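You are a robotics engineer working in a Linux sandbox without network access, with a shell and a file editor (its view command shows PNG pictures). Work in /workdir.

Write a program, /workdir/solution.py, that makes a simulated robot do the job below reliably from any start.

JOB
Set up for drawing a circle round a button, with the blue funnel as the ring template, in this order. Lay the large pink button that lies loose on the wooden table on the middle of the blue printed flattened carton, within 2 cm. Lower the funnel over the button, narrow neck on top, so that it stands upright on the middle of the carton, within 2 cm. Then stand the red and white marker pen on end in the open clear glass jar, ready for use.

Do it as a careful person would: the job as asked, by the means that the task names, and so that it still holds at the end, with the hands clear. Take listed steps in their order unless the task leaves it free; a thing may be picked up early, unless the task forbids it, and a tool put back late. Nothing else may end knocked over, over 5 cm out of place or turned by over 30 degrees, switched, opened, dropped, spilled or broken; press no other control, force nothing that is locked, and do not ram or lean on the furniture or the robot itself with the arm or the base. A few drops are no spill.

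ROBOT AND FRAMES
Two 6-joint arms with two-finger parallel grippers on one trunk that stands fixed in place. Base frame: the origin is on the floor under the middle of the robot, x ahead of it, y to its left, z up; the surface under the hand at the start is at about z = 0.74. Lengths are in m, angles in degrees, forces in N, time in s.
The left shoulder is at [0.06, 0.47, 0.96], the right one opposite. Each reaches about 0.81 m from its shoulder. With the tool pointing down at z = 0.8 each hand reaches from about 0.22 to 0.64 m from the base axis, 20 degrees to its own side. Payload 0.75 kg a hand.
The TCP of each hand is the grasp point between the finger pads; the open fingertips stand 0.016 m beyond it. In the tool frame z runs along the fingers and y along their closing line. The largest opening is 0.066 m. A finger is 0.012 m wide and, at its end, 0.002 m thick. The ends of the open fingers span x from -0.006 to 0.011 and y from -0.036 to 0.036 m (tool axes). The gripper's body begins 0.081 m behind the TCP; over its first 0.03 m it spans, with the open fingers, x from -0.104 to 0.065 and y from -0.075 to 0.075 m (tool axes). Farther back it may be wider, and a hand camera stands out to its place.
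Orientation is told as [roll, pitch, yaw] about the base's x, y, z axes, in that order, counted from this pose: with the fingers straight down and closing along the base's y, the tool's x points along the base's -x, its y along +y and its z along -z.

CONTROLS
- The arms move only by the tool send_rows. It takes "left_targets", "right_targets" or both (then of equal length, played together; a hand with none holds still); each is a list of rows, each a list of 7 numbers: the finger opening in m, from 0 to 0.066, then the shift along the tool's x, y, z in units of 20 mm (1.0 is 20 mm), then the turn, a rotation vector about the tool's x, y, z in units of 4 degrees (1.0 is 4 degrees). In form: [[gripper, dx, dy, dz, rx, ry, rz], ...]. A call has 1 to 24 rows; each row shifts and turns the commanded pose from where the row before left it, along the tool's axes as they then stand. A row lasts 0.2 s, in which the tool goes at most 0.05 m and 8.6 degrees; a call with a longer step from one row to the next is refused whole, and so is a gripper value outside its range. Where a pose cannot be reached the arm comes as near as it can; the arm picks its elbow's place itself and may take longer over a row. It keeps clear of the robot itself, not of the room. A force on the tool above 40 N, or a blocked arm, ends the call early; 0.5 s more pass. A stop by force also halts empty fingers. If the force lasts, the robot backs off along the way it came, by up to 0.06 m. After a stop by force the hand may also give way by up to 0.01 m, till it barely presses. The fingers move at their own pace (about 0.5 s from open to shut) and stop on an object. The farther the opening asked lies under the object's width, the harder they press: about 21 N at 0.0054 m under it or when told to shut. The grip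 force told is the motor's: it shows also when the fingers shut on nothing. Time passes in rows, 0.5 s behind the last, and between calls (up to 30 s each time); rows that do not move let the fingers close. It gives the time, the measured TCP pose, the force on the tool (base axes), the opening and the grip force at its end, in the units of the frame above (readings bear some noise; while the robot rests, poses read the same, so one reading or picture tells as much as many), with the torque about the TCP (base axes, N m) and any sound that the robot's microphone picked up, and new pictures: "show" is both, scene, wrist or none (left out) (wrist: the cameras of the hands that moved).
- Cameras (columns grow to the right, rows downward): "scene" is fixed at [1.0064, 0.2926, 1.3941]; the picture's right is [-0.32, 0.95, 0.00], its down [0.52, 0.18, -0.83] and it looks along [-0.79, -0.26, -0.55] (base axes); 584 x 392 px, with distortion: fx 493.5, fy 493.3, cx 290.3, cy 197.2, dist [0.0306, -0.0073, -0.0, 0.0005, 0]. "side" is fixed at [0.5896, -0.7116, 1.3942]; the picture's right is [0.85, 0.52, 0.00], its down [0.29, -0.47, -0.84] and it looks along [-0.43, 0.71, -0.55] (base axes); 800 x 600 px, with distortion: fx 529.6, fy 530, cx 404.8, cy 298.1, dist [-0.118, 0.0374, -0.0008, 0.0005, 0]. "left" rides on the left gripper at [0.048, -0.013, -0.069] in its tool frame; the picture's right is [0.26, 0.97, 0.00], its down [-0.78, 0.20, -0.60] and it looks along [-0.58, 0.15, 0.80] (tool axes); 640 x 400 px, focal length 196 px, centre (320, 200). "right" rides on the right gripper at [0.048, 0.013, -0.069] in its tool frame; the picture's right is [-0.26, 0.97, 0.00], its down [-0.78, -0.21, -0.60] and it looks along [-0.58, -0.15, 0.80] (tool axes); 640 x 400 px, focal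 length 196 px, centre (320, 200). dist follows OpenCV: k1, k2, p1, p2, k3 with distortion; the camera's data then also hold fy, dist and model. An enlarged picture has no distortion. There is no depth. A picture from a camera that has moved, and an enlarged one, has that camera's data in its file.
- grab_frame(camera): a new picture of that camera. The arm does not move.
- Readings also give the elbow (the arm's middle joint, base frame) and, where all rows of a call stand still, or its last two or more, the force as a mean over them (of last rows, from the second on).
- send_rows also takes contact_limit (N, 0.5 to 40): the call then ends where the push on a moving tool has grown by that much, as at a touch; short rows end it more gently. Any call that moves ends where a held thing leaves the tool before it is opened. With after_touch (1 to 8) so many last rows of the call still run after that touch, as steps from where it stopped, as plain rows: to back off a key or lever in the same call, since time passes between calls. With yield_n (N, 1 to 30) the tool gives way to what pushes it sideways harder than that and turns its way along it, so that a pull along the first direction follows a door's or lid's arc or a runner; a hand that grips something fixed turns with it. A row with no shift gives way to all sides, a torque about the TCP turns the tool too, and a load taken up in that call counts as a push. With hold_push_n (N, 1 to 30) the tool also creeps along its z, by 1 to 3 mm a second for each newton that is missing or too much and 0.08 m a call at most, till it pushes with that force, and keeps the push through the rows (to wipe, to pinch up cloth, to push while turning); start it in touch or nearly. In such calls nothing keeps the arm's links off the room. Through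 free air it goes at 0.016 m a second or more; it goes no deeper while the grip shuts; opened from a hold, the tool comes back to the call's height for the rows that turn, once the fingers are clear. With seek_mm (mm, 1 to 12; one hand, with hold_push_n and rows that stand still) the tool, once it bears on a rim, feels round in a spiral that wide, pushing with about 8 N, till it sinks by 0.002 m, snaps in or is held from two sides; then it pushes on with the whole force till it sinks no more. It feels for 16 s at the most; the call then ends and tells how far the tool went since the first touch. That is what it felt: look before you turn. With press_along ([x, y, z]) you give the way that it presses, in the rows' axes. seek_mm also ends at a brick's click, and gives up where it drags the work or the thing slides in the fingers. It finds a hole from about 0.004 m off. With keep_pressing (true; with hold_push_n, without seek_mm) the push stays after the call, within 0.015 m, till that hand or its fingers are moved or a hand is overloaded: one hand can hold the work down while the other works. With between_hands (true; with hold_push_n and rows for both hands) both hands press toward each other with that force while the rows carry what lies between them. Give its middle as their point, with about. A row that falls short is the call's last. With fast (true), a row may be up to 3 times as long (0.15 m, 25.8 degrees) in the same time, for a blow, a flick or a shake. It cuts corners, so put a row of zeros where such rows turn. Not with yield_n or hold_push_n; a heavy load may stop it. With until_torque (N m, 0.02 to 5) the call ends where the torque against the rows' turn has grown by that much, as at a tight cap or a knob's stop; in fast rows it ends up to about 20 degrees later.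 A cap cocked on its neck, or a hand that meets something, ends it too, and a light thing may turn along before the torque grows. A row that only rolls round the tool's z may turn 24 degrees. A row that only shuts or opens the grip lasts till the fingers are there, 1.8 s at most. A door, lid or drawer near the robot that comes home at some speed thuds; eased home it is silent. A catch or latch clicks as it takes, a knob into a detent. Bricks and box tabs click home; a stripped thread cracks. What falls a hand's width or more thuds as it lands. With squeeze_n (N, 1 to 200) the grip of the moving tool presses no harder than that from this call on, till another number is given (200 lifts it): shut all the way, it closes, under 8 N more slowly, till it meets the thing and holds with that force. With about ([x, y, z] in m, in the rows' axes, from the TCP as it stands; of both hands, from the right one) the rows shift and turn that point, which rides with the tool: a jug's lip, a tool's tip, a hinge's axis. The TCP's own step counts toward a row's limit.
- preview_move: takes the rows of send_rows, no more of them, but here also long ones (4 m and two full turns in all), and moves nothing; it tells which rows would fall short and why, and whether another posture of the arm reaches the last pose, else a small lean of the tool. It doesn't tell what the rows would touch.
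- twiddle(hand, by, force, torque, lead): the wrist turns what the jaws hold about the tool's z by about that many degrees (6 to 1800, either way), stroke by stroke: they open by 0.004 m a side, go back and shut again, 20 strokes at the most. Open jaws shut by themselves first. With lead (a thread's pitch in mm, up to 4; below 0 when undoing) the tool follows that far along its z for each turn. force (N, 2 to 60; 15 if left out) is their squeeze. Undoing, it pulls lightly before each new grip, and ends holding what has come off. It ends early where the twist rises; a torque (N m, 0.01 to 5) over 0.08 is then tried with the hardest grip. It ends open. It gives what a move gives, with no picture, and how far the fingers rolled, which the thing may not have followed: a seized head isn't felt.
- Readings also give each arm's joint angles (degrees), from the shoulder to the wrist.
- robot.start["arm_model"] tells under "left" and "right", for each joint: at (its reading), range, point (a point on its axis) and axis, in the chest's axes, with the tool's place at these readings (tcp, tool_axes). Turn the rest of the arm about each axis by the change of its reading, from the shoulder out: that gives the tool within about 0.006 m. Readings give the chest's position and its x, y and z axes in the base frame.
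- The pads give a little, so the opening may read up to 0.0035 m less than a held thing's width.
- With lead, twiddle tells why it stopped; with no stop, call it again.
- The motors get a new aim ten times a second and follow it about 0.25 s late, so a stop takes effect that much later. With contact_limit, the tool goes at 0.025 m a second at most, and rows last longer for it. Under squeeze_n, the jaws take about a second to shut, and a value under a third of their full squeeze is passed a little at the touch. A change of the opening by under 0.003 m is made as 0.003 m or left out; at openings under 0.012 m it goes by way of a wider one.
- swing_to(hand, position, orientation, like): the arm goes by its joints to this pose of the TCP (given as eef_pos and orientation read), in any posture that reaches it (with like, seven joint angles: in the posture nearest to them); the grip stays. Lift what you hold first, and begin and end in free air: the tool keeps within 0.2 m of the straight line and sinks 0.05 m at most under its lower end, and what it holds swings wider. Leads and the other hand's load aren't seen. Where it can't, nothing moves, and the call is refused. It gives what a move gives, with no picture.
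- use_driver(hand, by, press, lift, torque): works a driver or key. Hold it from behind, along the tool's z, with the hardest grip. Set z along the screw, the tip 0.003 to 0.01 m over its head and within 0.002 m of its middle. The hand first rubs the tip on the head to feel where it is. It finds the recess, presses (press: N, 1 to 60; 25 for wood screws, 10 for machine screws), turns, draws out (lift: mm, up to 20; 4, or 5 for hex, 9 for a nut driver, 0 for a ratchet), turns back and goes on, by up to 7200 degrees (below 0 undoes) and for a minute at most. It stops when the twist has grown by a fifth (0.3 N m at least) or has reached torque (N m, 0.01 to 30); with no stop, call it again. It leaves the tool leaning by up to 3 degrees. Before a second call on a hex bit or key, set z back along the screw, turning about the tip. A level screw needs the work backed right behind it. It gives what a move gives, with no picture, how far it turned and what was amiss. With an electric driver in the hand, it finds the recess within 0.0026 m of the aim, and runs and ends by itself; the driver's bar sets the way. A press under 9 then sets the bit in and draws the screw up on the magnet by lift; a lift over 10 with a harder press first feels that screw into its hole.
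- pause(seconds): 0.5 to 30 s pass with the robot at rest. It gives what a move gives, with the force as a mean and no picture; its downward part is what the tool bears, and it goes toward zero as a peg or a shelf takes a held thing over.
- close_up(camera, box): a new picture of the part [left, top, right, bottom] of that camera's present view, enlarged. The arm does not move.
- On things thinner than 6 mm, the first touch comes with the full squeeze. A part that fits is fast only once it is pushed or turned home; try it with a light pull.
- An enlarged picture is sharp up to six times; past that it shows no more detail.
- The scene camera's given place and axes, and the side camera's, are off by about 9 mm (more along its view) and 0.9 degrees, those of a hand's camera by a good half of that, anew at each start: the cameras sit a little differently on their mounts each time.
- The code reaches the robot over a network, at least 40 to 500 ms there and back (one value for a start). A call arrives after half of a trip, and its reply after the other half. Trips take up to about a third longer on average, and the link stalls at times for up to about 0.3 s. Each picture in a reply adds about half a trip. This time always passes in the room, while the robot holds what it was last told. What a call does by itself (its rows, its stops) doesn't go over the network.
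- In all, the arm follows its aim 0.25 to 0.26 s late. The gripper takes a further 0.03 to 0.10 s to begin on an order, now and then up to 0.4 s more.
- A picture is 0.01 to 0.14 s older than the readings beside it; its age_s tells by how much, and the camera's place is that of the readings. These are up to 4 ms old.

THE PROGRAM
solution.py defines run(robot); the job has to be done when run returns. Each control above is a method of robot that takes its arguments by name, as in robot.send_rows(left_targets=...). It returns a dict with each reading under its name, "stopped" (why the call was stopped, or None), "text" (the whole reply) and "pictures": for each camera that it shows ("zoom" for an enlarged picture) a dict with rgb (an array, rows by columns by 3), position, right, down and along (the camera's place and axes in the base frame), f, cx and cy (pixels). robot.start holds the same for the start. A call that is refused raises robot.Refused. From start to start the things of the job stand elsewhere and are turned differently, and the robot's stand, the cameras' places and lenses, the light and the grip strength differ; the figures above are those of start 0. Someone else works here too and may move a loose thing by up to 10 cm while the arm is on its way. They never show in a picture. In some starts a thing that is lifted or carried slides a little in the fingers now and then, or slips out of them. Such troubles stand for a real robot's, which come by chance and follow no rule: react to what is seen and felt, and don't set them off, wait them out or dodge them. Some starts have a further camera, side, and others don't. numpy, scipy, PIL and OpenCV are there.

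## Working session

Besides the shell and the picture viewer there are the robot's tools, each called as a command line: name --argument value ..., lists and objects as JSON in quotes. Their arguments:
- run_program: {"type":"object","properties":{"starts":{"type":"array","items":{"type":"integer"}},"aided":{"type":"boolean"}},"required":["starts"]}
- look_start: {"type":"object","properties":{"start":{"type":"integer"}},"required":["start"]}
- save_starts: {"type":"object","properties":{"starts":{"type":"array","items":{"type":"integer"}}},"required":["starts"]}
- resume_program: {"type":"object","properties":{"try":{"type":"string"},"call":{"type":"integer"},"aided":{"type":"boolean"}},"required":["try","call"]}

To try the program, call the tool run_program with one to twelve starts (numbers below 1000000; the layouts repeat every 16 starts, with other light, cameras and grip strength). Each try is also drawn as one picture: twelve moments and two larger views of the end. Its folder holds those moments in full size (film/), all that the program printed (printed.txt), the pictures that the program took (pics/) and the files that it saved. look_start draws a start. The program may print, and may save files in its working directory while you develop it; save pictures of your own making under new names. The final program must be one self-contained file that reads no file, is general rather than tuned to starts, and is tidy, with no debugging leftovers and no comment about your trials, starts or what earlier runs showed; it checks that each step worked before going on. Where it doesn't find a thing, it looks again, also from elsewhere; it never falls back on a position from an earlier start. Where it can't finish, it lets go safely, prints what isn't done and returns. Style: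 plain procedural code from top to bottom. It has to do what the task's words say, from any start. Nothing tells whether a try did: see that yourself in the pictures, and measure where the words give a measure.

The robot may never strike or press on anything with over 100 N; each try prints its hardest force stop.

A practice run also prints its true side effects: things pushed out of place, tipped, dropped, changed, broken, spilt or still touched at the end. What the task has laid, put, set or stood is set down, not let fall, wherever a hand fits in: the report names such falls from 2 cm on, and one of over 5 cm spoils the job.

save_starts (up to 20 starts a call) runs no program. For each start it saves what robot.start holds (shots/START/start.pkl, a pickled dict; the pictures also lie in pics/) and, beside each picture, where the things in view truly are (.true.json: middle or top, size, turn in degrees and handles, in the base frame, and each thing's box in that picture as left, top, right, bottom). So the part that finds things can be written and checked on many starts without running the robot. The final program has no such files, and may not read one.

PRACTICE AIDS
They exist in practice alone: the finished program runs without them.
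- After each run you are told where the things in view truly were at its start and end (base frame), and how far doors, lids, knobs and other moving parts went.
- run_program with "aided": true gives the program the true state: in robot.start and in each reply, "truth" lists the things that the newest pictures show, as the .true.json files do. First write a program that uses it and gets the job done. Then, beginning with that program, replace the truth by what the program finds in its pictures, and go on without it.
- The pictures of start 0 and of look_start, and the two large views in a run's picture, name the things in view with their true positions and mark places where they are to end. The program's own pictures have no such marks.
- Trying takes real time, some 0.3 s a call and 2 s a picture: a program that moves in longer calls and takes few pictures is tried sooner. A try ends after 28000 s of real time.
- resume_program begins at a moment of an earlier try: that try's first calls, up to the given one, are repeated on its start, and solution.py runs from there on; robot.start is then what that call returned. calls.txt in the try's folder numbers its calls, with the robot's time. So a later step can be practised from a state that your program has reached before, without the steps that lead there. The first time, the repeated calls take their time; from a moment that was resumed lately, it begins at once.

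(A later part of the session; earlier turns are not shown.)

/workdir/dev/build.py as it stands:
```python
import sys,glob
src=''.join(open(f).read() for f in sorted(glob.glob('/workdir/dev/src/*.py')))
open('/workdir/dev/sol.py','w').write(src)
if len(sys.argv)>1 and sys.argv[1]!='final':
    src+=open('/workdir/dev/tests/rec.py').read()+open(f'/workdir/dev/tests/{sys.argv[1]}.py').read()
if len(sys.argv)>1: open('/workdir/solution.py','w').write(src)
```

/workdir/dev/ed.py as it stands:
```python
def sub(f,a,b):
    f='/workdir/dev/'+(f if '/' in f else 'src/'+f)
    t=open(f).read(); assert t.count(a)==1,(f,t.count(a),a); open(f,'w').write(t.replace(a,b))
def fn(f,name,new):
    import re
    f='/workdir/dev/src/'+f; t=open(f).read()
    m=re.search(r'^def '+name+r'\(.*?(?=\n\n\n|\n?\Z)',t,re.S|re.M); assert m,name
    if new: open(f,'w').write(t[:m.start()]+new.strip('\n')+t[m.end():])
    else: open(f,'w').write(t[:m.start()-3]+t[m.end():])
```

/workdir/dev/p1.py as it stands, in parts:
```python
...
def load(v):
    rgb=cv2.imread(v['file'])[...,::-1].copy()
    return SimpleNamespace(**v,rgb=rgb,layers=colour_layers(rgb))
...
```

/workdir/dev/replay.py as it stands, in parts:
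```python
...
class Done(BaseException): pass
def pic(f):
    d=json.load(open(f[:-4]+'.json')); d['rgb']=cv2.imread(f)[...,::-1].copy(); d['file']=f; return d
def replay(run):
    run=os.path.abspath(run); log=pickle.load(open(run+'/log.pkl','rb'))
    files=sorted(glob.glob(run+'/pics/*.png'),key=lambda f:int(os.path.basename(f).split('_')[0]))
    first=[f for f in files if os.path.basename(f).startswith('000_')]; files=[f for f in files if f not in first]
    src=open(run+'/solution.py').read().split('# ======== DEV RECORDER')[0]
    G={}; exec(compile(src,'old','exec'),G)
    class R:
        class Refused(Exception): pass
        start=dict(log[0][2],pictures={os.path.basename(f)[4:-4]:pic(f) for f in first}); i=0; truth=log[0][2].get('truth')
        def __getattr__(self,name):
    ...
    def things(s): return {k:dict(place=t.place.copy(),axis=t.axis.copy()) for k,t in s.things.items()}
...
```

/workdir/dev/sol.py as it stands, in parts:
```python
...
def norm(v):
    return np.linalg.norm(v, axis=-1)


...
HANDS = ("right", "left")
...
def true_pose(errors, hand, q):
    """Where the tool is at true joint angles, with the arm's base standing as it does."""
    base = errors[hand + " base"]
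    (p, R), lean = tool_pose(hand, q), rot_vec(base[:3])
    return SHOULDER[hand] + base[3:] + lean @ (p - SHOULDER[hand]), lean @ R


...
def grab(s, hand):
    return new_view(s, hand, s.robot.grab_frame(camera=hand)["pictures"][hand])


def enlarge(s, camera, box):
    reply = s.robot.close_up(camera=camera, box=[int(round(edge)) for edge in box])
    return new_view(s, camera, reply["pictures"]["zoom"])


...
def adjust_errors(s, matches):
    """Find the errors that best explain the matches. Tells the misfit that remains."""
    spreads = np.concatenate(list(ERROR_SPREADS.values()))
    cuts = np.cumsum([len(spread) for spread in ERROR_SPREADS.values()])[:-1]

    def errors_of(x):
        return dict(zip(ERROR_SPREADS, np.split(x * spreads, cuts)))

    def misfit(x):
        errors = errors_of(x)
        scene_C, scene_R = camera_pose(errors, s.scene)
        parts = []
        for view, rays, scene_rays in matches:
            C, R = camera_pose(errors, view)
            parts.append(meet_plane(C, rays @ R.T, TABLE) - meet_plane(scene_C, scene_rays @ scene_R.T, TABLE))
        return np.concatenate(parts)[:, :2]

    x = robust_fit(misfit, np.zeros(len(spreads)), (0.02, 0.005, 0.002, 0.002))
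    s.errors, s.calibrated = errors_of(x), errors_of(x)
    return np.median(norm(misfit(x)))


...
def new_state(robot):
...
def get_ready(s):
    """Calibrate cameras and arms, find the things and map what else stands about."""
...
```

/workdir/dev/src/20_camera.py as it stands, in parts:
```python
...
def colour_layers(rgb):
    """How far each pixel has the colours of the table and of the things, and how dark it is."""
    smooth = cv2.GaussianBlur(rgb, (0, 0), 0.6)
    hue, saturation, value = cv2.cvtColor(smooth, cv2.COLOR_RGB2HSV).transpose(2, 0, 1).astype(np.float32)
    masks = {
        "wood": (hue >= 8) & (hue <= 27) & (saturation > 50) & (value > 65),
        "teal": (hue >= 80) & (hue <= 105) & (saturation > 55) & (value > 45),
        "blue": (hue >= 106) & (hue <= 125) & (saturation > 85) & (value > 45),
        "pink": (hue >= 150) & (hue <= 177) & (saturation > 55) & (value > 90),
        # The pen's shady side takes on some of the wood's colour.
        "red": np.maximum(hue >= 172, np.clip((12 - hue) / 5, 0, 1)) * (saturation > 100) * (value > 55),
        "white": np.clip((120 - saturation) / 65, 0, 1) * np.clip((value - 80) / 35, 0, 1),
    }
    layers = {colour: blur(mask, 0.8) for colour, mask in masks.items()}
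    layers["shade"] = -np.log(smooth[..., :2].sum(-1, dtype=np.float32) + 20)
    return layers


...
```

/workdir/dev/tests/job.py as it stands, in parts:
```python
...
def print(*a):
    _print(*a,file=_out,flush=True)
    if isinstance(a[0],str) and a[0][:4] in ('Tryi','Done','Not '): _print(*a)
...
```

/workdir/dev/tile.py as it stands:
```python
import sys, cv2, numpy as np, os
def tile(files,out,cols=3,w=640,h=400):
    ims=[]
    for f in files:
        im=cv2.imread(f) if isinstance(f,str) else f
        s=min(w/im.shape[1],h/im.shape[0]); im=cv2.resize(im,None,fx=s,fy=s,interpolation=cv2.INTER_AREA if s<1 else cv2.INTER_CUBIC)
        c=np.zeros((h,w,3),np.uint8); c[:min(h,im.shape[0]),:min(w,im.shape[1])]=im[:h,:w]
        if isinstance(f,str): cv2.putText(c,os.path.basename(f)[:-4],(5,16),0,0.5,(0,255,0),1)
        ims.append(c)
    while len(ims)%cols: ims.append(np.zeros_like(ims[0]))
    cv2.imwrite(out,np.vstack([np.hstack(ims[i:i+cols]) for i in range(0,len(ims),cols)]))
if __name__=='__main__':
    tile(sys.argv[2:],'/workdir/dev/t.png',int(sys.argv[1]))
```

run_program --starts '[2051,2044,2037,2052,2040,2046,2034,2038,2039,2058,2043,2047]'

```text
start 2051: the program ran to its end; ended at 754 s after 493 calls; force stops 0; side effects: none; picture: runs/026_start2051/film.png
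truly, at the start (base frame, m): large button middle [0.644, -0.219, 0.742], turned 20.0 degrees; blue flattened carton middle [0.544, -0.028, 0.742], turned 13.0 degrees; wide funnel middle [0.534, -0.333, 0.777], turned 137.0 degrees; marker pen middle [0.487, 0.187, 0.749], turned -66.0 degrees; glass storage jar middle [0.477, 0.324, 0.806], turned -15.0 degrees
truly, at the end (base frame, m): large button middle [0.543, -0.028, 0.745], turned 36.0 degrees; blue flattened carton middle [0.544, -0.028, 0.742], turned 13.0 degrees; wide funnel middle [0.542, -0.031, 0.781], turned -173.0 degrees; marker pen middle [0.468, 0.306, 0.812], turned -128.0 degrees; glass storage jar middle [0.477, 0.324, 0.806], turned -15.0 degrees
Trying again: stopped in row 7 (right hand): the held thing left the tool; the commanded pose is now the measured one
Trying again: stopped in row 8 (left hand): the held thing left the tool; the commanded pose is now the measured one
Trying again: stopped in row 9 (left hand): the held thing left the tool; the commanded pose is now the measured one
Trying again: stopped in row 8 (left hand): the held thing left the tool; the commanded pose is now the measured one
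Done.

start 2044: the program ran to its end; ended at 375 s after 230 calls; force stops 0; side effects: none; picture: runs/026_start2044/film.png
truly, at the start (base frame, m): large button middle [0.606, -0.146, 0.742], turned 58.0 degrees; blue flattened carton middle [0.317, 0.136, 0.742], turned -1.0 degrees; wide funnel middle [0.451, -0.281, 0.777], turned 8.0 degrees; marker pen middle [0.371, 0.31, 0.749], turned -70.0 degrees; glass storage jar middle [0.539, 0.373, 0.806], turned 40.0 degrees; bag of safety pins middle [0.606, 0.205, 0.747], turned 90.0 degrees; bag of white labels middle [0.629, 0.212, 0.751], turned 90.0 degrees
truly, at the end (base frame, m): large button middle [0.317, 0.138, 0.745], turned 95.0 degrees; blue flattened carton middle [0.317, 0.136, 0.742], turned -1.0 degrees; wide funnel middle [0.316, 0.136, 0.781], turned 89.0 degrees; marker pen middle [0.543, 0.367, 0.812], turned -58.0 degrees; glass storage jar middle [0.539, 0.373, 0.806], turned 40.0 degrees
Done.

start 2037: the program ran to its end; ended at 360 s after 231 calls; force stops 0; side effects: none; picture: runs/026_start2037/film.png
truly, at the start (base frame, m): large button middle [0.609, -0.109, 0.742], turned -2.0 degrees; blue flattened carton middle [0.361, 0.104, 0.742], turned 171.0 degrees; wide funnel middle [0.451, -0.14, 0.777], turned -29.0 degrees; marker pen middle [0.344, 0.402, 0.749], turned -76.0 degrees; glass storage jar middle [0.489, 0.309, 0.806], turned 178.0 degrees
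truly, at the end (base frame, m): large button middle [0.359, 0.104, 0.745], turned 20.0 degrees; blue flattened carton middle [0.361, 0.104, 0.742], turned 171.0 degrees; wide funnel middle [0.359, 0.107, 0.781], turned 32.0 degrees; marker pen middle [0.492, 0.302, 0.812], turned -72.0 degrees; glass storage jar middle [0.489, 0.309, 0.806], turned 178.0 degrees
Done.

start 2052: the program ran to its end; ended at 445 s after 278 calls; force stops 0; side effects: none; picture: runs/026_start2052/film.png
truly, at the start (base frame, m): large button middle [0.537, -0.011, 0.742], turned 56.0 degrees; blue flattened carton middle [0.336, 0.115, 0.742], turned -105.0 degrees; wide funnel middle [0.294, -0.25, 0.777], turned -67.0 degrees; marker pen middle [0.295, 0.44, 0.749], turned 2.0 degrees; glass storage jar middle [0.509, 0.39, 0.806], turned 7.0 degrees
truly, at the end (base frame, m): large button middle [0.338, 0.116, 0.745], turned 71.0 degrees; blue flattened carton middle [0.336, 0.114, 0.742], turned -105.0 degrees; wide funnel middle [0.336, 0.11, 0.781], turned 42.0 degrees; marker pen middle [0.507, 0.377, 0.812], turned -126.0 degrees; glass storage jar middle [0.509, 0.39, 0.806], turned 7.0 degrees
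Done.

start 2040: the program ran to its end; ended at 353 s after 222 calls; force stops 0; side effects: none; picture: runs/026_start2040/film.png
truly, at the start (base frame, m): large button middle [0.584, -0.059, 0.742], turned 27.0 degrees; blue flattened carton middle [0.355, 0.089, 0.742], turned -147.0 degrees; wide funnel middle [0.297, -0.169, 0.777], turned 102.0 degrees; marker pen middle [0.307, 0.459, 0.749], turned -51.0 degrees; glass storage jar middle [0.484, 0.284, 0.806], turned -102.0 degrees; bag of safety pins middle [0.606, 0.256, 0.747], turned 90.0 degrees; bag of white labels middle [0.629, 0.263, 0.751], turned 90.0 degrees; bag of olive buttons middle [0.682, 0.322, 0.747], turned 90.0 degrees; bag of slate buttons middle [0.692, 0.288, 0.75], turned 90.0 degrees; bag of brass rings middle [0.693, 0.237, 0.748], turned 90.0 degrees; bag of black cord ends middle [0.665, 0.171, 0.747], turned 90.0 degrees
truly, at the end (base frame, m): large button middle [0.355, 0.089, 0.745], turned 52.0 degrees; blue flattened carton middle [0.355, 0.089, 0.742], turned -147.0 degrees; wide funnel middle [0.355, 0.088, 0.781], turned 53.0 degrees; marker pen middle [0.481, 0.276, 0.812], turned -124.0 degrees; glass storage jar middle [0.484, 0.284, 0.806], turned -102.0 degrees
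Done.

start 2046: the program ran to its end; ended at 434 s after 273 calls; force stops 0; side effects: none; picture: runs/026_start2046/film.png
truly, at the start (base frame, m): large button middle [0.634, -0.147, 0.742], turned -172.0 degrees; blue flattened carton middle [0.457, -0.004, 0.742], turned -120.0 degrees; wide funnel middle [0.453, -0.264, 0.777], turned -62.0 degrees; marker pen middle [0.299, 0.264, 0.749], turned -9.0 degrees; glass storage jar middle [0.448, 0.292, 0.806], turned 121.0 degrees
truly, at the end (base frame, m): large button middle [0.455, -0.006, 0.745], turned -152.0 degrees; blue flattened carton middle [0.457, -0.004, 0.742], turned -120.0 degrees; wide funnel middle [0.458, -0.003, 0.781], turned -42.0 degrees; marker pen middle [0.452, 0.278, 0.812], turned -6.0 degrees; glass storage jar middle [0.448, 0.292, 0.806], turned 121.0 degrees
Done.

start 2034: the program ran to its end; ended at 352 s after 216 calls; force stops 0; side effects: none; picture: runs/026_start2034/film.png
truly, at the start (base frame, m): large button middle [0.606, -0.117, 0.742], turned -159.0 degrees; blue flattened carton middle [0.383, 0.033, 0.742], turned 174.0 degrees; wide funnel middle [0.313, -0.257, 0.777], turned -166.0 degrees; marker pen middle [0.329, 0.271, 0.749], turned 92.0 degrees; glass storage jar middle [0.499, 0.233, 0.806], turned 93.0 degrees; bag of safety pins middle [0.606, 0.155, 0.747], turned 90.0 degrees; bag of white labels middle [0.629, 0.162, 0.751], turned 90.0 degrees
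truly, at the end (base frame, m): large button middle [0.382, 0.032, 0.745], turned -139.0 degrees; blue flattened carton middle [0.383, 0.033, 0.742], turned 174.0 degrees; wide funnel middle [0.382, 0.033, 0.781], turned -152.0 degrees; marker pen middle [0.502, 0.221, 0.812], turned 71.0 degrees; glass storage jar middle [0.499, 0.233, 0.806], turned 93.0 degrees
Done.

start 2038: the program ran to its end; ended at 1615 s after 633 calls; force stops 0; side effects: none; picture: runs/026_start2038/film.png
truly, at the start (base frame, m): large button middle [0.585, -0.118, 0.742], turned 86.0 degrees; blue flattened carton middle [0.309, -0.008, 0.742], turned -118.0 degrees; wide funnel middle [0.341, -0.304, 0.777], turned -167.0 degrees; marker pen middle [0.336, 0.231, 0.749], turned 164.0 degrees; glass storage jar middle [0.472, 0.328, 0.806], turned -37.0 degrees; bag of safety pins middle [0.606, 0.205, 0.747], turned 90.0 degrees; bag of white labels middle [0.629, 0.212, 0.751], turned 90.0 degrees
truly, at the end (base frame, m): large button middle [0.585, -0.118, 0.742], turned 86.0 degrees; blue flattened carton middle [0.309, -0.008, 0.742], turned -118.0 degrees; wide funnel middle [0.341, -0.304, 0.777], turned -167.0 degrees; marker pen middle [0.336, 0.231, 0.749], turned 164.0 degrees; glass storage jar middle [0.472, 0.328, 0.806], turned -37.0 degrees
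Trying again: the cameras do not agree
Trying again: the cameras do not agree
Trying again: the cameras do not agree
Trying again: the cameras do not agree
Trying again: the cameras do not agree
Trying again: the cameras do not agree
Trying again: the cameras do not agree
Trying again: the cameras do not agree
Trying again: the cameras do not agree
Trying again: the cameras do not agree
Trying again: the cameras do not agree
Trying again: the cameras do not agree
Trying again: the cameras do not agree
Trying again: the cameras do not agree
Not done: the button is not on the middle of the carton; the funnel is not over the button; the pen is not in the jar.

start 2039: the program ran to its end; ended at 454 s after 277 calls; force stops 0; side effects: none; picture: runs/026_start2039/film.png
truly, at the start (base frame, m): large button middle [0.588, -0.109, 0.742], turned -151.0 degrees; blue flattened carton middle [0.401, 0.04, 0.742], turned -104.0 degrees; wide funnel middle [0.41, -0.249, 0.777], turned 23.0 degrees; marker pen middle [0.313, 0.282, 0.749], turned 25.0 degrees; glass storage jar middle [0.526, 0.291, 0.806], turned -83.0 degrees
truly, at the end (base frame, m): large button middle [0.401, 0.041, 0.745], turned -131.0 degrees; blue flattened carton middle [0.4, 0.039, 0.742], turned -104.0 degrees; wide funnel middle [0.4, 0.039, 0.781], turned 52.0 degrees; marker pen middle [0.522, 0.273, 0.812], turned -145.0 degrees; glass storage jar middle [0.526, 0.291, 0.806], turned -83.0 degrees
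Done.

start 2058: the program ran to its end; ended at 449 s after 261 calls; force stops 0; side effects: none; picture: runs/026_start2058/film.png
truly, at the start (base frame, m): large button middle [0.547, -0.152, 0.742], turned -159.0 degrees; blue flattened carton middle [0.33, 0.059, 0.742], turned 170.0 degrees; wide funnel middle [0.342, -0.23, 0.777], turned -126.0 degrees; marker pen middle [0.266, 0.403, 0.749], turned 155.0 degrees; glass storage jar middle [0.425, 0.324, 0.806], turned 65.0 degrees
truly, at the end (base frame, m): large button middle [0.33, 0.057, 0.745], turned -129.0 degrees; blue flattened carton middle [0.33, 0.058, 0.742], turned 170.0 degrees; wide funnel middle [0.331, 0.059, 0.781], turned -101.0 degrees; marker pen middle [0.43, 0.312, 0.812], turned -66.0 degrees; glass storage jar middle [0.425, 0.324, 0.806], turned 65.0 degrees
Done.

start 2043: the program ran to its end; ended at 488 s after 288 calls; force stops 0; side effects: none; picture: runs/026_start2043/film.png
truly, at the start (base frame, m): large button middle [0.561, -0.066, 0.742], turned -133.0 degrees; blue flattened carton middle [0.371, 0.09, 0.742], turned 18.0 degrees; wide funnel middle [0.423, -0.157, 0.777], turned -123.0 degrees; marker pen middle [0.374, 0.299, 0.749], turned 17.0 degrees; glass storage jar middle [0.533, 0.327, 0.806], turned -165.0 degrees
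truly, at the end (base frame, m): large button middle [0.372, 0.09, 0.745], turned -112.0 degrees; blue flattened carton middle [0.371, 0.089, 0.742], turned 18.0 degrees; wide funnel middle [0.368, 0.089, 0.781], turned -107.0 degrees; marker pen middle [0.539, 0.316, 0.812], turned 6.0 degrees; glass storage jar middle [0.533, 0.327, 0.806], turned -166.0 degrees
Trying again: stopped in row 5 (left hand): the held thing left the tool; the commanded pose is now the measured one
Done.

start 2047: the program ran to its end; ended at 418 s after 218 calls; force stops 0; side effects: none; picture: runs/026_start2047/film.png
truly, at the start (base frame, m): large button middle [0.577, -0.097, 0.742], turned 139.0 degrees; blue flattened carton middle [0.391, 0.003, 0.742], turned -30.0 degrees; wide funnel middle [0.338, -0.236, 0.777], turned -169.0 degrees; marker pen middle [0.395, 0.361, 0.749], turned -108.0 degrees; glass storage jar middle [0.517, 0.238, 0.806], turned 165.0 degrees; bag of safety pins middle [0.656, 0.206, 0.747], turned 90.0 degrees; bag of white labels middle [0.679, 0.213, 0.751], turned 90.0 degrees
truly, at the end (base frame, m): large button middle [0.389, 0.001, 0.745], turned 157.0 degrees; blue flattened carton middle [0.391, 0.003, 0.742], turned -30.0 degrees; wide funnel middle [0.387, 0.004, 0.781], turned -143.0 degrees; marker pen middle [0.53, 0.242, 0.812], turned -3.0 degrees; glass storage jar middle [0.517, 0.238, 0.806], turned 165.0 degrees
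Done.
```

```bash
cd /workdir; python3 dev/tile.py 4 $(ls runs/026_start2038/pics/*.png | head -28 | grep -v -e 000_left -e 000_right -e 000_side | head -24); python3 - <<'E'
import cv2
im=cv2.imread('/workdir/dev/t.png'); cv2.imwrite('/workdir/dev/t.png',cv2.resize(im,None,fx=.62,fy=.62,interpolation=cv2.INTER_AREA))
E
```

```text
(no output)
```

View /workdir/dev/t.png

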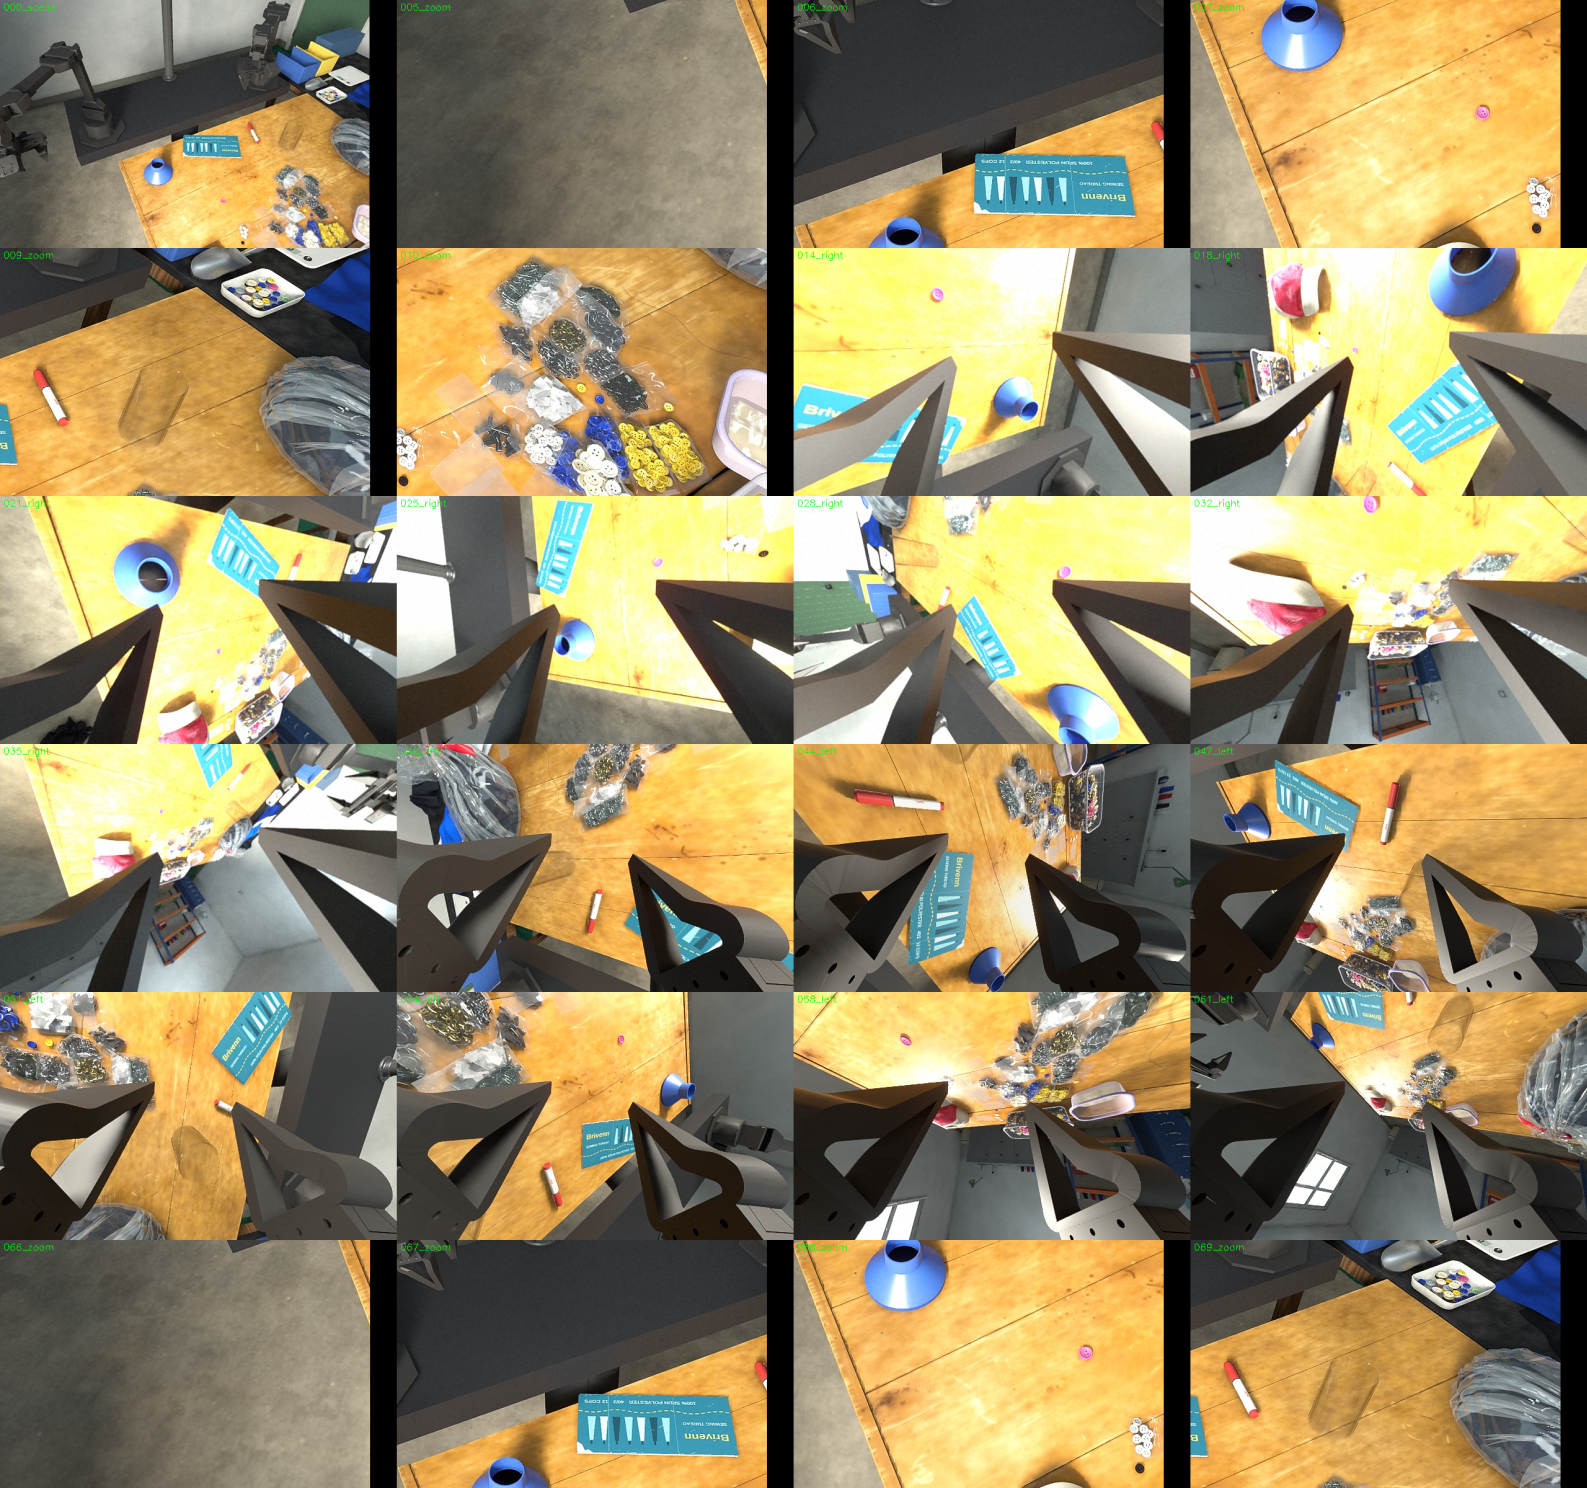

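```bash
cd /workdir; cat > dev/x1.py <<'E'
import cv2,numpy as np,glob,sys,os
def stats(f):
    im=cv2.imread(f); h,s,v=cv2.cvtColor(cv2.GaussianBlur(im,(0,0),1),cv2.COLOR_BGR2HSV).transpose(2,0,1)
    m=(h>=8)&(h<=33)&(s>80)&(v>50)
    if m.sum()<500: return [0]*6
    b,g,r=im[m].T
    return [np.median(h[m]),np.median(s[m]),np.median(v[m]),(r>=250).mean()*100,(g>=250).mean()*100,m.mean()*100]
if __name__=='__main__':
    S={}
    for d in glob.glob('/workdir/shots/*')+glob.glob('/workdir/runs/02[1356]_*'):
        n=int(os.path.basename(d).split('start')[-1])
        for c in ('scene','left','right'):
            f=glob.glob(d+f'/pics/*{c}.png'); f=sorted(f)[0]
            S[n,c]=stats(f)
    print(len(S)//3,'starts')
    for c in ('scene','left','right'):
        K=[k for k in S if k[1]==c]
        for name,key in (('bright',lambda k:-S[k][3]-2*S[k][4]-S[k][2]/100),('dark',lambda k:S[k][2]),('pale',lambda k:S[k][1]),('reddish',lambda k:S[k][0])):
            print(c,name,' | '.join('%d: h%d s%d v%d R%d G%d'%(k[0],*S[k][:5]) for k in sorted(K,key=key)[:5]))
E
python3 dev/x1.py; python3 - <<'E'
import cv2,numpy as np
ims=[]
for n in ('014','028'):
    im=cv2.imread(f'/workdir/runs/026_start2038/pics/{n}_right.png')
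    ims.append(np.hstack([cv2.cvtColor(im[...,c],cv2.COLOR_GRAY2BGR) for c in (1,0)]))
cv2.imwrite('/workdir/dev/t.png',np.vstack(ims))
E
```

```text
168 starts
scene bright 2023: h23 s137 v253 R67 G16 | 1052: h20 s140 v252 R58 G2 | 2046: h17 s151 v252 R59 G1 | 1073: h18 s158 v246 R46 G1 | 2028: h18 s157 v246 R45 G1
scene dark 118: h18 s161 v147 R0 G0 | 1054: h18 s143 v152 R0 G0 | 1067: h18 s156 v155 R0 G0 | 1075: h18 s156 v155 R0 G0 | 2025: h19 s152 v156 R0 G0
scene pale 1069: h20 s130 v218 R10 G0 | 1036: h19 s135 v164 R0 G0 | 2023: h23 s137 v253 R67 G16 | 102: h19 s139 v165 R0 G0 | 117: h19 s139 v190 R0 G0
scene reddish 2013: h15 s170 v235 R34 G0 | 108: h16 s163 v199 R0 G0 | 1004: h16 s167 v203 R21 G0 | 103: h16 s162 v170 R0 G0 | 1053: h16 s161 v204 R6 G0
left bright 1045: h19 s143 v247 R47 G2 | 1052: h20 s129 v241 R37 G0 | 2038: h18 s159 v235 R36 G0 | 9: h19 s144 v238 R31 G0 | 1064: h17 s153 v235 R27 G0
left dark 1042: h17 s158 v135 R0 G0 | 2002: h18 s151 v137 R0 G0 | 117: h19 s144 v141 R0 G0 | 1035: h18 s141 v142 R0 G0 | 1: h20 s138 v143 R0 G0
left pale 1052: h20 s129 v241 R37 G0 | 101: h20 s130 v214 R3 G0 | 109: h19 s132 v166 R0 G0 | 2046: h21 s132 v224 R0 G0 | 1030: h19 s133 v174 R0 G0
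left reddish 1027: h12 s163 v159 R0 G0 | 107: h15 s166 v189 R8 G0 | 2026: h15 s168 v173 R1 G0 | 1078: h16 s156 v165 R0 G0 | 17: h16 s146 v171 R0 G0
right bright 2038: h29 s111 v254 R68 G52 | 2046: h19 s149 v254 R79 G1 | 1039: h19 s126 v253 R67 G1 | 1048: h18 s146 v252 R56 G0 | 2029: h18 s143 v233 R28 G2
right dark 110: h17 s164 v140 R0 G0 | 1050: h18 s148 v150 R0 G0 | 1067: h18 s149 v150 R0 G0 | 1075: h20 s145 v152 R0 G0 | 1063: h18 s158 v154 R0 G0
right pale 2038: h29 s111 v254 R68 G52 | 1039: h19 s126 v253 R67 G1 | 1038: h19 s131 v175 R0 G0 | 1022: h19 s134 v200 R0 G0 | 2009: h20 s134 v179 R0 G0
right reddish 1078: h15 s155 v206 R4 G0 | 108: h16 s157 v208 R16 G0 | 1020: h16 s151 v164 R0 G0 | 1004: h16 s159 v189 R1 G0 | 103: h16 s159 v173 R0 G0
```

View /workdir/dev/t.png

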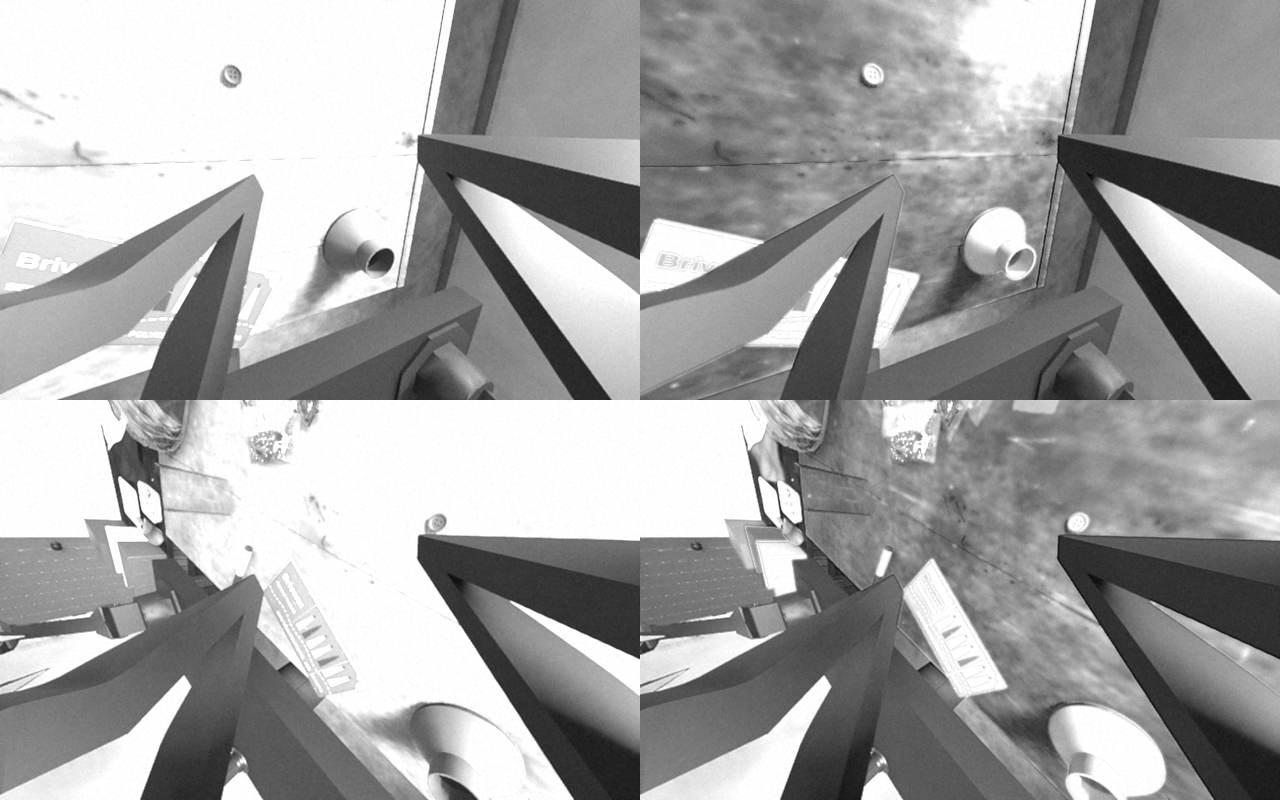

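```bash
cd /workdir; cat > dev/r2.py <<'E'
"""get_ready of the present code on recorded surveys, with altered exposure: r2.py modes run..."""
import sys,os,glob,pickle,json,cv2,numpy as np,time
sys.path.insert(0,'/workdir/dev')
from replay import pic,Done
import sol
from sol import *
np.set_printoptions(suppress=True,precision=2,linewidth=200)
def wood_v(rgb):
    h,s,v=cv2.cvtColor(rgb,cv2.COLOR_RGB2HSV).transpose(2,0,1); m=(h>=8)&(h<=33)&(s>80)&(v>50)
    return np.median(rgb[...,1][m])
def ready(run,mode):
    run=os.path.abspath(run); log=pickle.load(open(run+'/log.pkl','rb'))
    files=sorted(glob.glob(run+'/pics/*.png'),key=lambda f:int(os.path.basename(f).split('_')[0]))
    first=[f for f in files if os.path.basename(f).startswith('000_')]; files=[f for f in files if f not in first]
    start={os.path.basename(f)[4:-4]:pic(f) for f in first}
    gain={}
    for part in mode.split('+'):
        if part!='none':
            cam,g=part.split(':'); gain[cam]=float(g)/wood_v(start[cam]['rgb'])   # wanted green level of the wood
    def alter(c,p):
        if c in gain: p['rgb']=np.clip(p['rgb']*gain[c],0,255).astype(np.uint8)
        return p
    class R:
        class Refused(Exception): pass
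        i=0
        def __getattr__(self,name):
            def call(**kw):
                R.i+=1
                if R.i>=len(log) or log[R.i][0]!=name: raise Done()
                out=dict(log[R.i][2],text='')
                if name in('grab_frame','close_up'):
                    f=files.pop(0); out['pictures']={os.path.basename(f).split('_')[1][:-4]:alter(kw['camera'],pic(f))}
                return out
            return call
    R.start=dict(log[0][2],pictures={c:alter(c,p) for c,p in start.items()})
    s=new_state(R()); info={}
    def adj(s,m): r=ADJ(s,m); info.update(n=[sum(v.camera==h for v,_,_ in m) for h in HANDS],misfit=r); return r
    def reg(s,v,play):
        r=REG(s,v,play)
        if play>1: info.setdefault('reg',[]).append(bool(r))
        return r
    def srch(s,name): info.setdefault('lost',[]).append(name)
    sol.adjust_errors=adj; sol.search=srch; sol.register=reg
    try: sol.get_ready(s)
    except (Trouble,Done) as t: info['trouble']=repr(t)
    info['things']={k:(t.place,t.axis,t.fits) for k,t in s.things.items()}; info['errors']=getattr(s,'calibrated',None); info['clutter']=s.clutter; info['truth']=log[0][2].get('truth')
    return info
ADJ,REG=sol.adjust_errors,sol.register
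Q={'right':[[30,52,55,0,50,0],[55,50,55,0,70,0],[20,20,110,0,50,0]],'left':[[30,20,120,0,45,0],[10,20,100,40,50,20],[25,45,70,0,60,0]]}
def job(run,modes):
    base=None; lines=[]
    for m in modes:
        I=ready(run,m); line='%5s %-12s reg %d/%d'%(run.split('start')[-1],m,sum(I['reg'][:7]),sum(I['reg'][7:]))
        if 'trouble' in I: lines.append(line+' '+I['trouble']); continue
        line+=' misfit %.2f'%(I['misfit']*1000)
        base=base or I
        def tcp(I,h,q): return true_pose(I['errors'],h,np.array(q)+I['errors'][h+' joints'])[0]
        sh=np.mean([I['things'][k][0]-base['things'][k][0] for k in I['things'] if k in base['things'] and norm(I['things'][k][0]-base['things'][k][0])<.01],0)
        line+=' tcp '+' '.join('%.1f'%max(1000*norm(tcp(I,h,q)-tcp(base,h,q)-sh) for q in Q[h]) for h in HANDS)
        line+=' | '+' '.join('%s %.2f(%.1f)'%(k[:3],t[2].max(),1000*norm(t[0]-base['things'][k][0]-sh)) for k,t in I['things'].items() if k in base['things'])+' clutter %.3f '%(I['clutter']>0).mean()+' '.join(I.get('lost',[]))
        lines.append(line)
    return '\n'.join(lines)
if __name__=='__main__':
    from multiprocessing import Pool
    with Pool(2) as P: print('\n'.join(P.starmap(job,[(r,sys.argv[1].split(',')) for r in sys.argv[2:]],1)))
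E
export OMP_NUM_THREADS=1; python3 dev/build.py; time python3 dev/r2.py none,right:280,left:280,scene:280 runs/020_start48 runs/020_start53 runs/019_start1027 runs/019_start1075 | cut -c1-190; grep -n -A28 'def map_clutter' dev/src/45_clear.py
```

```text
   48 none         reg 7/7 misfit 0.35 tcp 0.0 0.0 | car 0.77(0.0) but 1.00(0.0) fun 0.97(0.0) pen 0.99(0.0) jar 0.77(0.0) clutter 0.442 
   48 right:280    reg 0/7 Trouble('the cameras do not agree')
   48 left:280     reg 7/0 Trouble('the cameras do not agree')
   48 scene:280    reg 0/0 Trouble('the cameras do not agree')
   53 none         reg 7/7 misfit 0.43 tcp 0.0 0.0 | car 0.77(0.0) but 1.00(0.0) fun 0.86(0.0) pen 0.97(0.0) jar 0.80(0.0) clutter 0.407 
   53 right:280    reg 0/7 Trouble('the cameras do not agree')
   53 left:280     reg 7/0 Trouble('the cameras do not agree')
   53 scene:280    reg 0/0 Trouble('the cameras do not agree')
 1027 none         reg 7/7 misfit 0.36 tcp 0.0 0.0 | car 0.84(0.0) but 1.00(0.0) fun 0.99(0.0) pen 0.97(0.0) jar 0.80(0.0) clutter 0.132 
 1027 right:280    reg 2/7 Trouble('the cameras do not agree')
 1027 left:280     reg 7/0 Trouble('the cameras do not agree')
 1027 scene:280    reg 0/0 Trouble('the cameras do not agree')
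 1075 none         reg 7/7 misfit 0.38 tcp 0.0 0.0 | car 0.83(0.0) but 1.00(0.0) fun 0.99(0.0) pen 0.93(0.0) jar 0.84(0.0) clutter 0.374 
 1075 right:280    reg 0/7 Trouble('the cameras do not agree')
 1075 left:280     reg 7/0 Trouble('the cameras do not agree')
 1075 scene:280    reg 0/0 Trouble('the cameras do not agree')
65:def map_clutter(s, views):
66-    """How high other things may stand at each spot: up to where some view sees wood behind them."""
67-    spots = grid(CLUTTER_AREA, CLUTTER_STEP, TABLE)
68-    cells = spots + np.arange(0.005, 0.2, 0.02)[:, None, None, None] * UP
69-    clear = np.max([sample(view.layers["wood"], project(view, cells)) for view in views], 0) > 0.9
70-    known = ground(s, spots, 0.02) > TABLE
71-    for name, radius in (("button", 0.025), ("funnel", 0.09), ("pen", 0.085)):
72-        known |= norm((spots - s.things[name].place)[..., :2]) < radius
73-    heights = np.where(known, 0, 0.02 * np.sum(np.cumsum(clear, 0) == 0, 0)).astype(np.float32)
74-    s.clutter = cv2.dilate(cv2.medianBlur(heights, 3), np.ones((3, 3), np.uint8))
75-
76-
77-def clutter_height(s, points):
78-    return sample(s.clutter, (points[..., 1::-1] - CLUTTER_AREA[2::-2]) / CLUTTER_STEP)
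79-
80-
81-def clearance(s, hand, q, shape, spare=None):
82-    """Least height of the hand over the ground, and least distance to all else but one thing."""
83-    p, R = true_pose(s.errors, hand, q)
84-    points = np.vstack([p + shape[:, :3] @ R.T, np.linspace(*arm_frames(hand, q)[:2], 8)])
85-    radii = np.append(shape[:, 3], np.full(8, 0.04))
86-    gaps = [gaps_to(name, thing, points) for name, thing in s.things.items() if name in OBSTACLES and name != spare]
87-    gaps.append(np.maximum(points[:, 0] - STAND_FRONT, points[:, 2] - STAND_TOP))
88-    for side in HANDS:
89-        out = norm((points - SHOULDER[side])[:, :2])
90-        gaps += [np.maximum(out - 0.1, points[:, 2] - 0.88), np.maximum(out - 0.06, points[:, 2] - 1.0)]
91-        if side != hand:
92-            p_other, R_other = pose_now(s, side)
93-            gaps.append(norm(points - p_other + 0.1 * R_other[:, 2]) - 0.135)
real	1m27.761s
user	2m25.746s
sys	0m3.635s
```

```bash
cd /workdir; python3 - <<'E'
import sys; sys.path.insert(0,'dev')
from ed import *
sub('20_camera.py','''        "wood": (hue >= 8) & (hue <= 27) & (saturation > 50) & (value > 65),
''','''        # Overexposed wood turns yellow and keeps its grain only in the blue channel.
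        "wood": (hue >= 8) & (hue <= np.where(value > 240, 33, 27)) & (saturation > 50) & (value > 65),
''')
sub('20_camera.py','''-np.log(smooth[..., :2].sum(-1, dtype=np.float32) + 20)''','''-np.log(smooth[..., 1:].astype(np.float32) + 15).mean(-1)''')
E
export OMP_NUM_THREADS=1; python3 dev/build.py; time python3 dev/r2.py none,right:280,left:280,scene:280,scene:240+right:240+left:240,scene:80+right:80+left:80 runs/020_start48 runs/020_start53 runs/019_start1027 runs/019_start1075 | cut -c1-190
```

```text
   48 none         reg 7/7 misfit 0.39 tcp 0.0 0.0 | car 0.76(0.0) but 1.00(0.0) fun 0.97(0.0) pen 0.99(0.0) jar 0.78(0.0) clutter 0.443 
   48 right:280    reg 7/7 misfit 0.41 tcp 0.2 0.2 | car 0.77(0.3) but 1.00(0.3) fun 0.97(0.4) pen 0.99(0.2) jar 0.77(0.1) clutter 0.388 
   48 left:280     reg 7/7 misfit 0.38 tcp 0.1 0.3 | car 0.77(0.1) but 1.00(0.2) fun 0.97(0.2) pen 0.99(0.2) jar 0.72(0.1) clutter 0.417 
   48 scene:280    reg 7/7 misfit 0.51 tcp 0.3 0.2 | car 0.76(0.0) but 0.97(0.1) fun 0.74(0.2) pen 0.91(0.2) jar 0.78(0.0) clutter 0.443 
   48 scene:240+right:240+left:240 reg 7/7 misfit 0.44 tcp 0.2 0.2 | car 0.77(0.1) but 0.98(0.3) fun 0.76(0.1) pen 0.95(0.1) jar 0.74(0.3) clutter 0.381 
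   48 scene:80+right:80+left:80 reg 7/7 misfit 0.37 tcp 0.1 0.4 | car 0.75(0.1) but 0.99(0.2) fun 0.84(0.5) pen 0.98(0.1) jar 0.75(0.4) clutter 0.469 
   53 none         reg 7/7 misfit 0.45 tcp 0.0 0.0 | car 0.77(0.0) but 1.00(0.0) fun 0.86(0.0) pen 0.97(0.0) jar 0.82(0.0) clutter 0.406 
   53 right:280    reg 7/7 misfit 0.45 tcp 0.2 0.1 | car 0.77(0.1) but 1.00(0.4) fun 0.87(0.4) pen 0.97(0.2) jar 0.82(0.1) clutter 0.381 
   53 left:280     reg 7/7 misfit 0.44 tcp 0.2 0.3 | car 0.73(0.6) but 1.00(0.2) fun 0.86(0.2) pen 0.92(0.1) jar 0.64(0.4) clutter 0.377 
   53 scene:280    reg 7/7 misfit 0.48 tcp 0.6 0.1 | car 0.77(0.2) but 1.00(0.2) fun 0.85(0.1) pen 0.97(0.1) jar 0.82(0.2) clutter 0.408 
   53 scene:240+right:240+left:240 reg 7/7 misfit 0.49 tcp 0.4 0.3 | car 0.74(0.4) but 1.00(0.3) fun 0.83(0.3) pen 0.89(0.2) jar 0.82(0.2) clutter 0.407 
   53 scene:80+right:80+left:80 reg 7/7 misfit 0.44 tcp 0.3 0.3 | car 0.79(0.3) but 1.00(0.1) fun 0.86(0.1) pen 0.95(0.2) jar 0.79(0.2) clutter 0.417 
 1027 none         reg 7/7 misfit 0.44 tcp 0.0 0.0 | car 0.84(0.0) but 1.00(0.0) fun 0.99(0.0) pen 0.98(0.0) jar 0.81(0.0) clutter 0.132 
 1027 right:280    reg 7/7 misfit 0.47 tcp 0.3 0.3 | car 0.84(0.3) but 1.00(0.2) fun 0.99(0.0) pen 0.98(0.2) jar 0.81(0.4) clutter 0.110 
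 1027 left:280     reg 7/7 misfit 0.42 tcp 0.1 0.2 | car 0.85(0.5) but 1.00(0.2) fun 0.99(0.1) pen 0.97(0.6) jar 0.72(0.3) clutter 0.179 
 1027 scene:280    reg 7/7 misfit 0.50 tcp 0.3 0.2 | car 0.85(0.2) but 1.00(0.1) fun 0.90(0.0) pen 0.93(0.0) jar 0.81(0.3) clutter 0.134 
 1027 scene:240+right:240+left:240 reg 7/7 misfit 0.46 tcp 0.2 0.4 | car 0.83(0.1) but 1.00(0.3) fun 0.99(0.1) pen 0.93(0.3) jar 0.78(0.4) clutter 0.183 
 1027 scene:80+right:80+left:80 reg 7/7 misfit 0.44 tcp 0.3 0.1 | car 0.84(0.5) but 1.00(0.1) fun 0.98(0.3) pen 0.90(0.3) jar 0.81(0.4) clutter 0.173 
 1075 none         reg 7/7 misfit 0.43 tcp 0.0 0.0 | car 0.83(0.0) but 1.00(0.0) fun 0.99(0.0) pen 0.93(0.0) jar 0.86(0.0) clutter 0.373 
 1075 right:280    reg 7/7 misfit 0.44 tcp 0.3 0.3 | car 0.79(0.1) but 1.00(0.8) fun 0.98(0.3) pen 0.94(0.3) jar 0.86(0.3) clutter 0.325 
 1075 left:280     reg 7/7 misfit 0.41 tcp 0.2 0.3 | car 0.84(0.2) but 1.00(0.1) fun 0.99(0.1) pen 0.93(0.2) jar 0.75(0.5) clutter 0.343 
 1075 scene:280    reg 7/7 misfit 0.50 tcp 0.3 0.4 | car 0.83(0.2) but 1.00(0.4) fun 0.80(0.1) pen 0.93(0.3) jar 0.86(0.2) clutter 0.373 
 1075 scene:240+right:240+left:240 reg 7/7 misfit 0.46 tcp 0.3 0.3 | car 0.82(0.1) but 0.98(0.6) fun 0.70(0.3) pen 0.95(0.5) jar 0.86(0.1) clutter 0.332 
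 1075 scene:80+right:80+left:80 reg 7/7 misfit 0.40 tcp 0.2 0.1 | car 0.83(0.4) but 1.00(0.3) fun 0.99(0.2) pen 0.90(0.7) jar 0.83(0.3) clutter 0.384 
real	7m23.342s
user	11m28.364s
sys	0m6.265s
```

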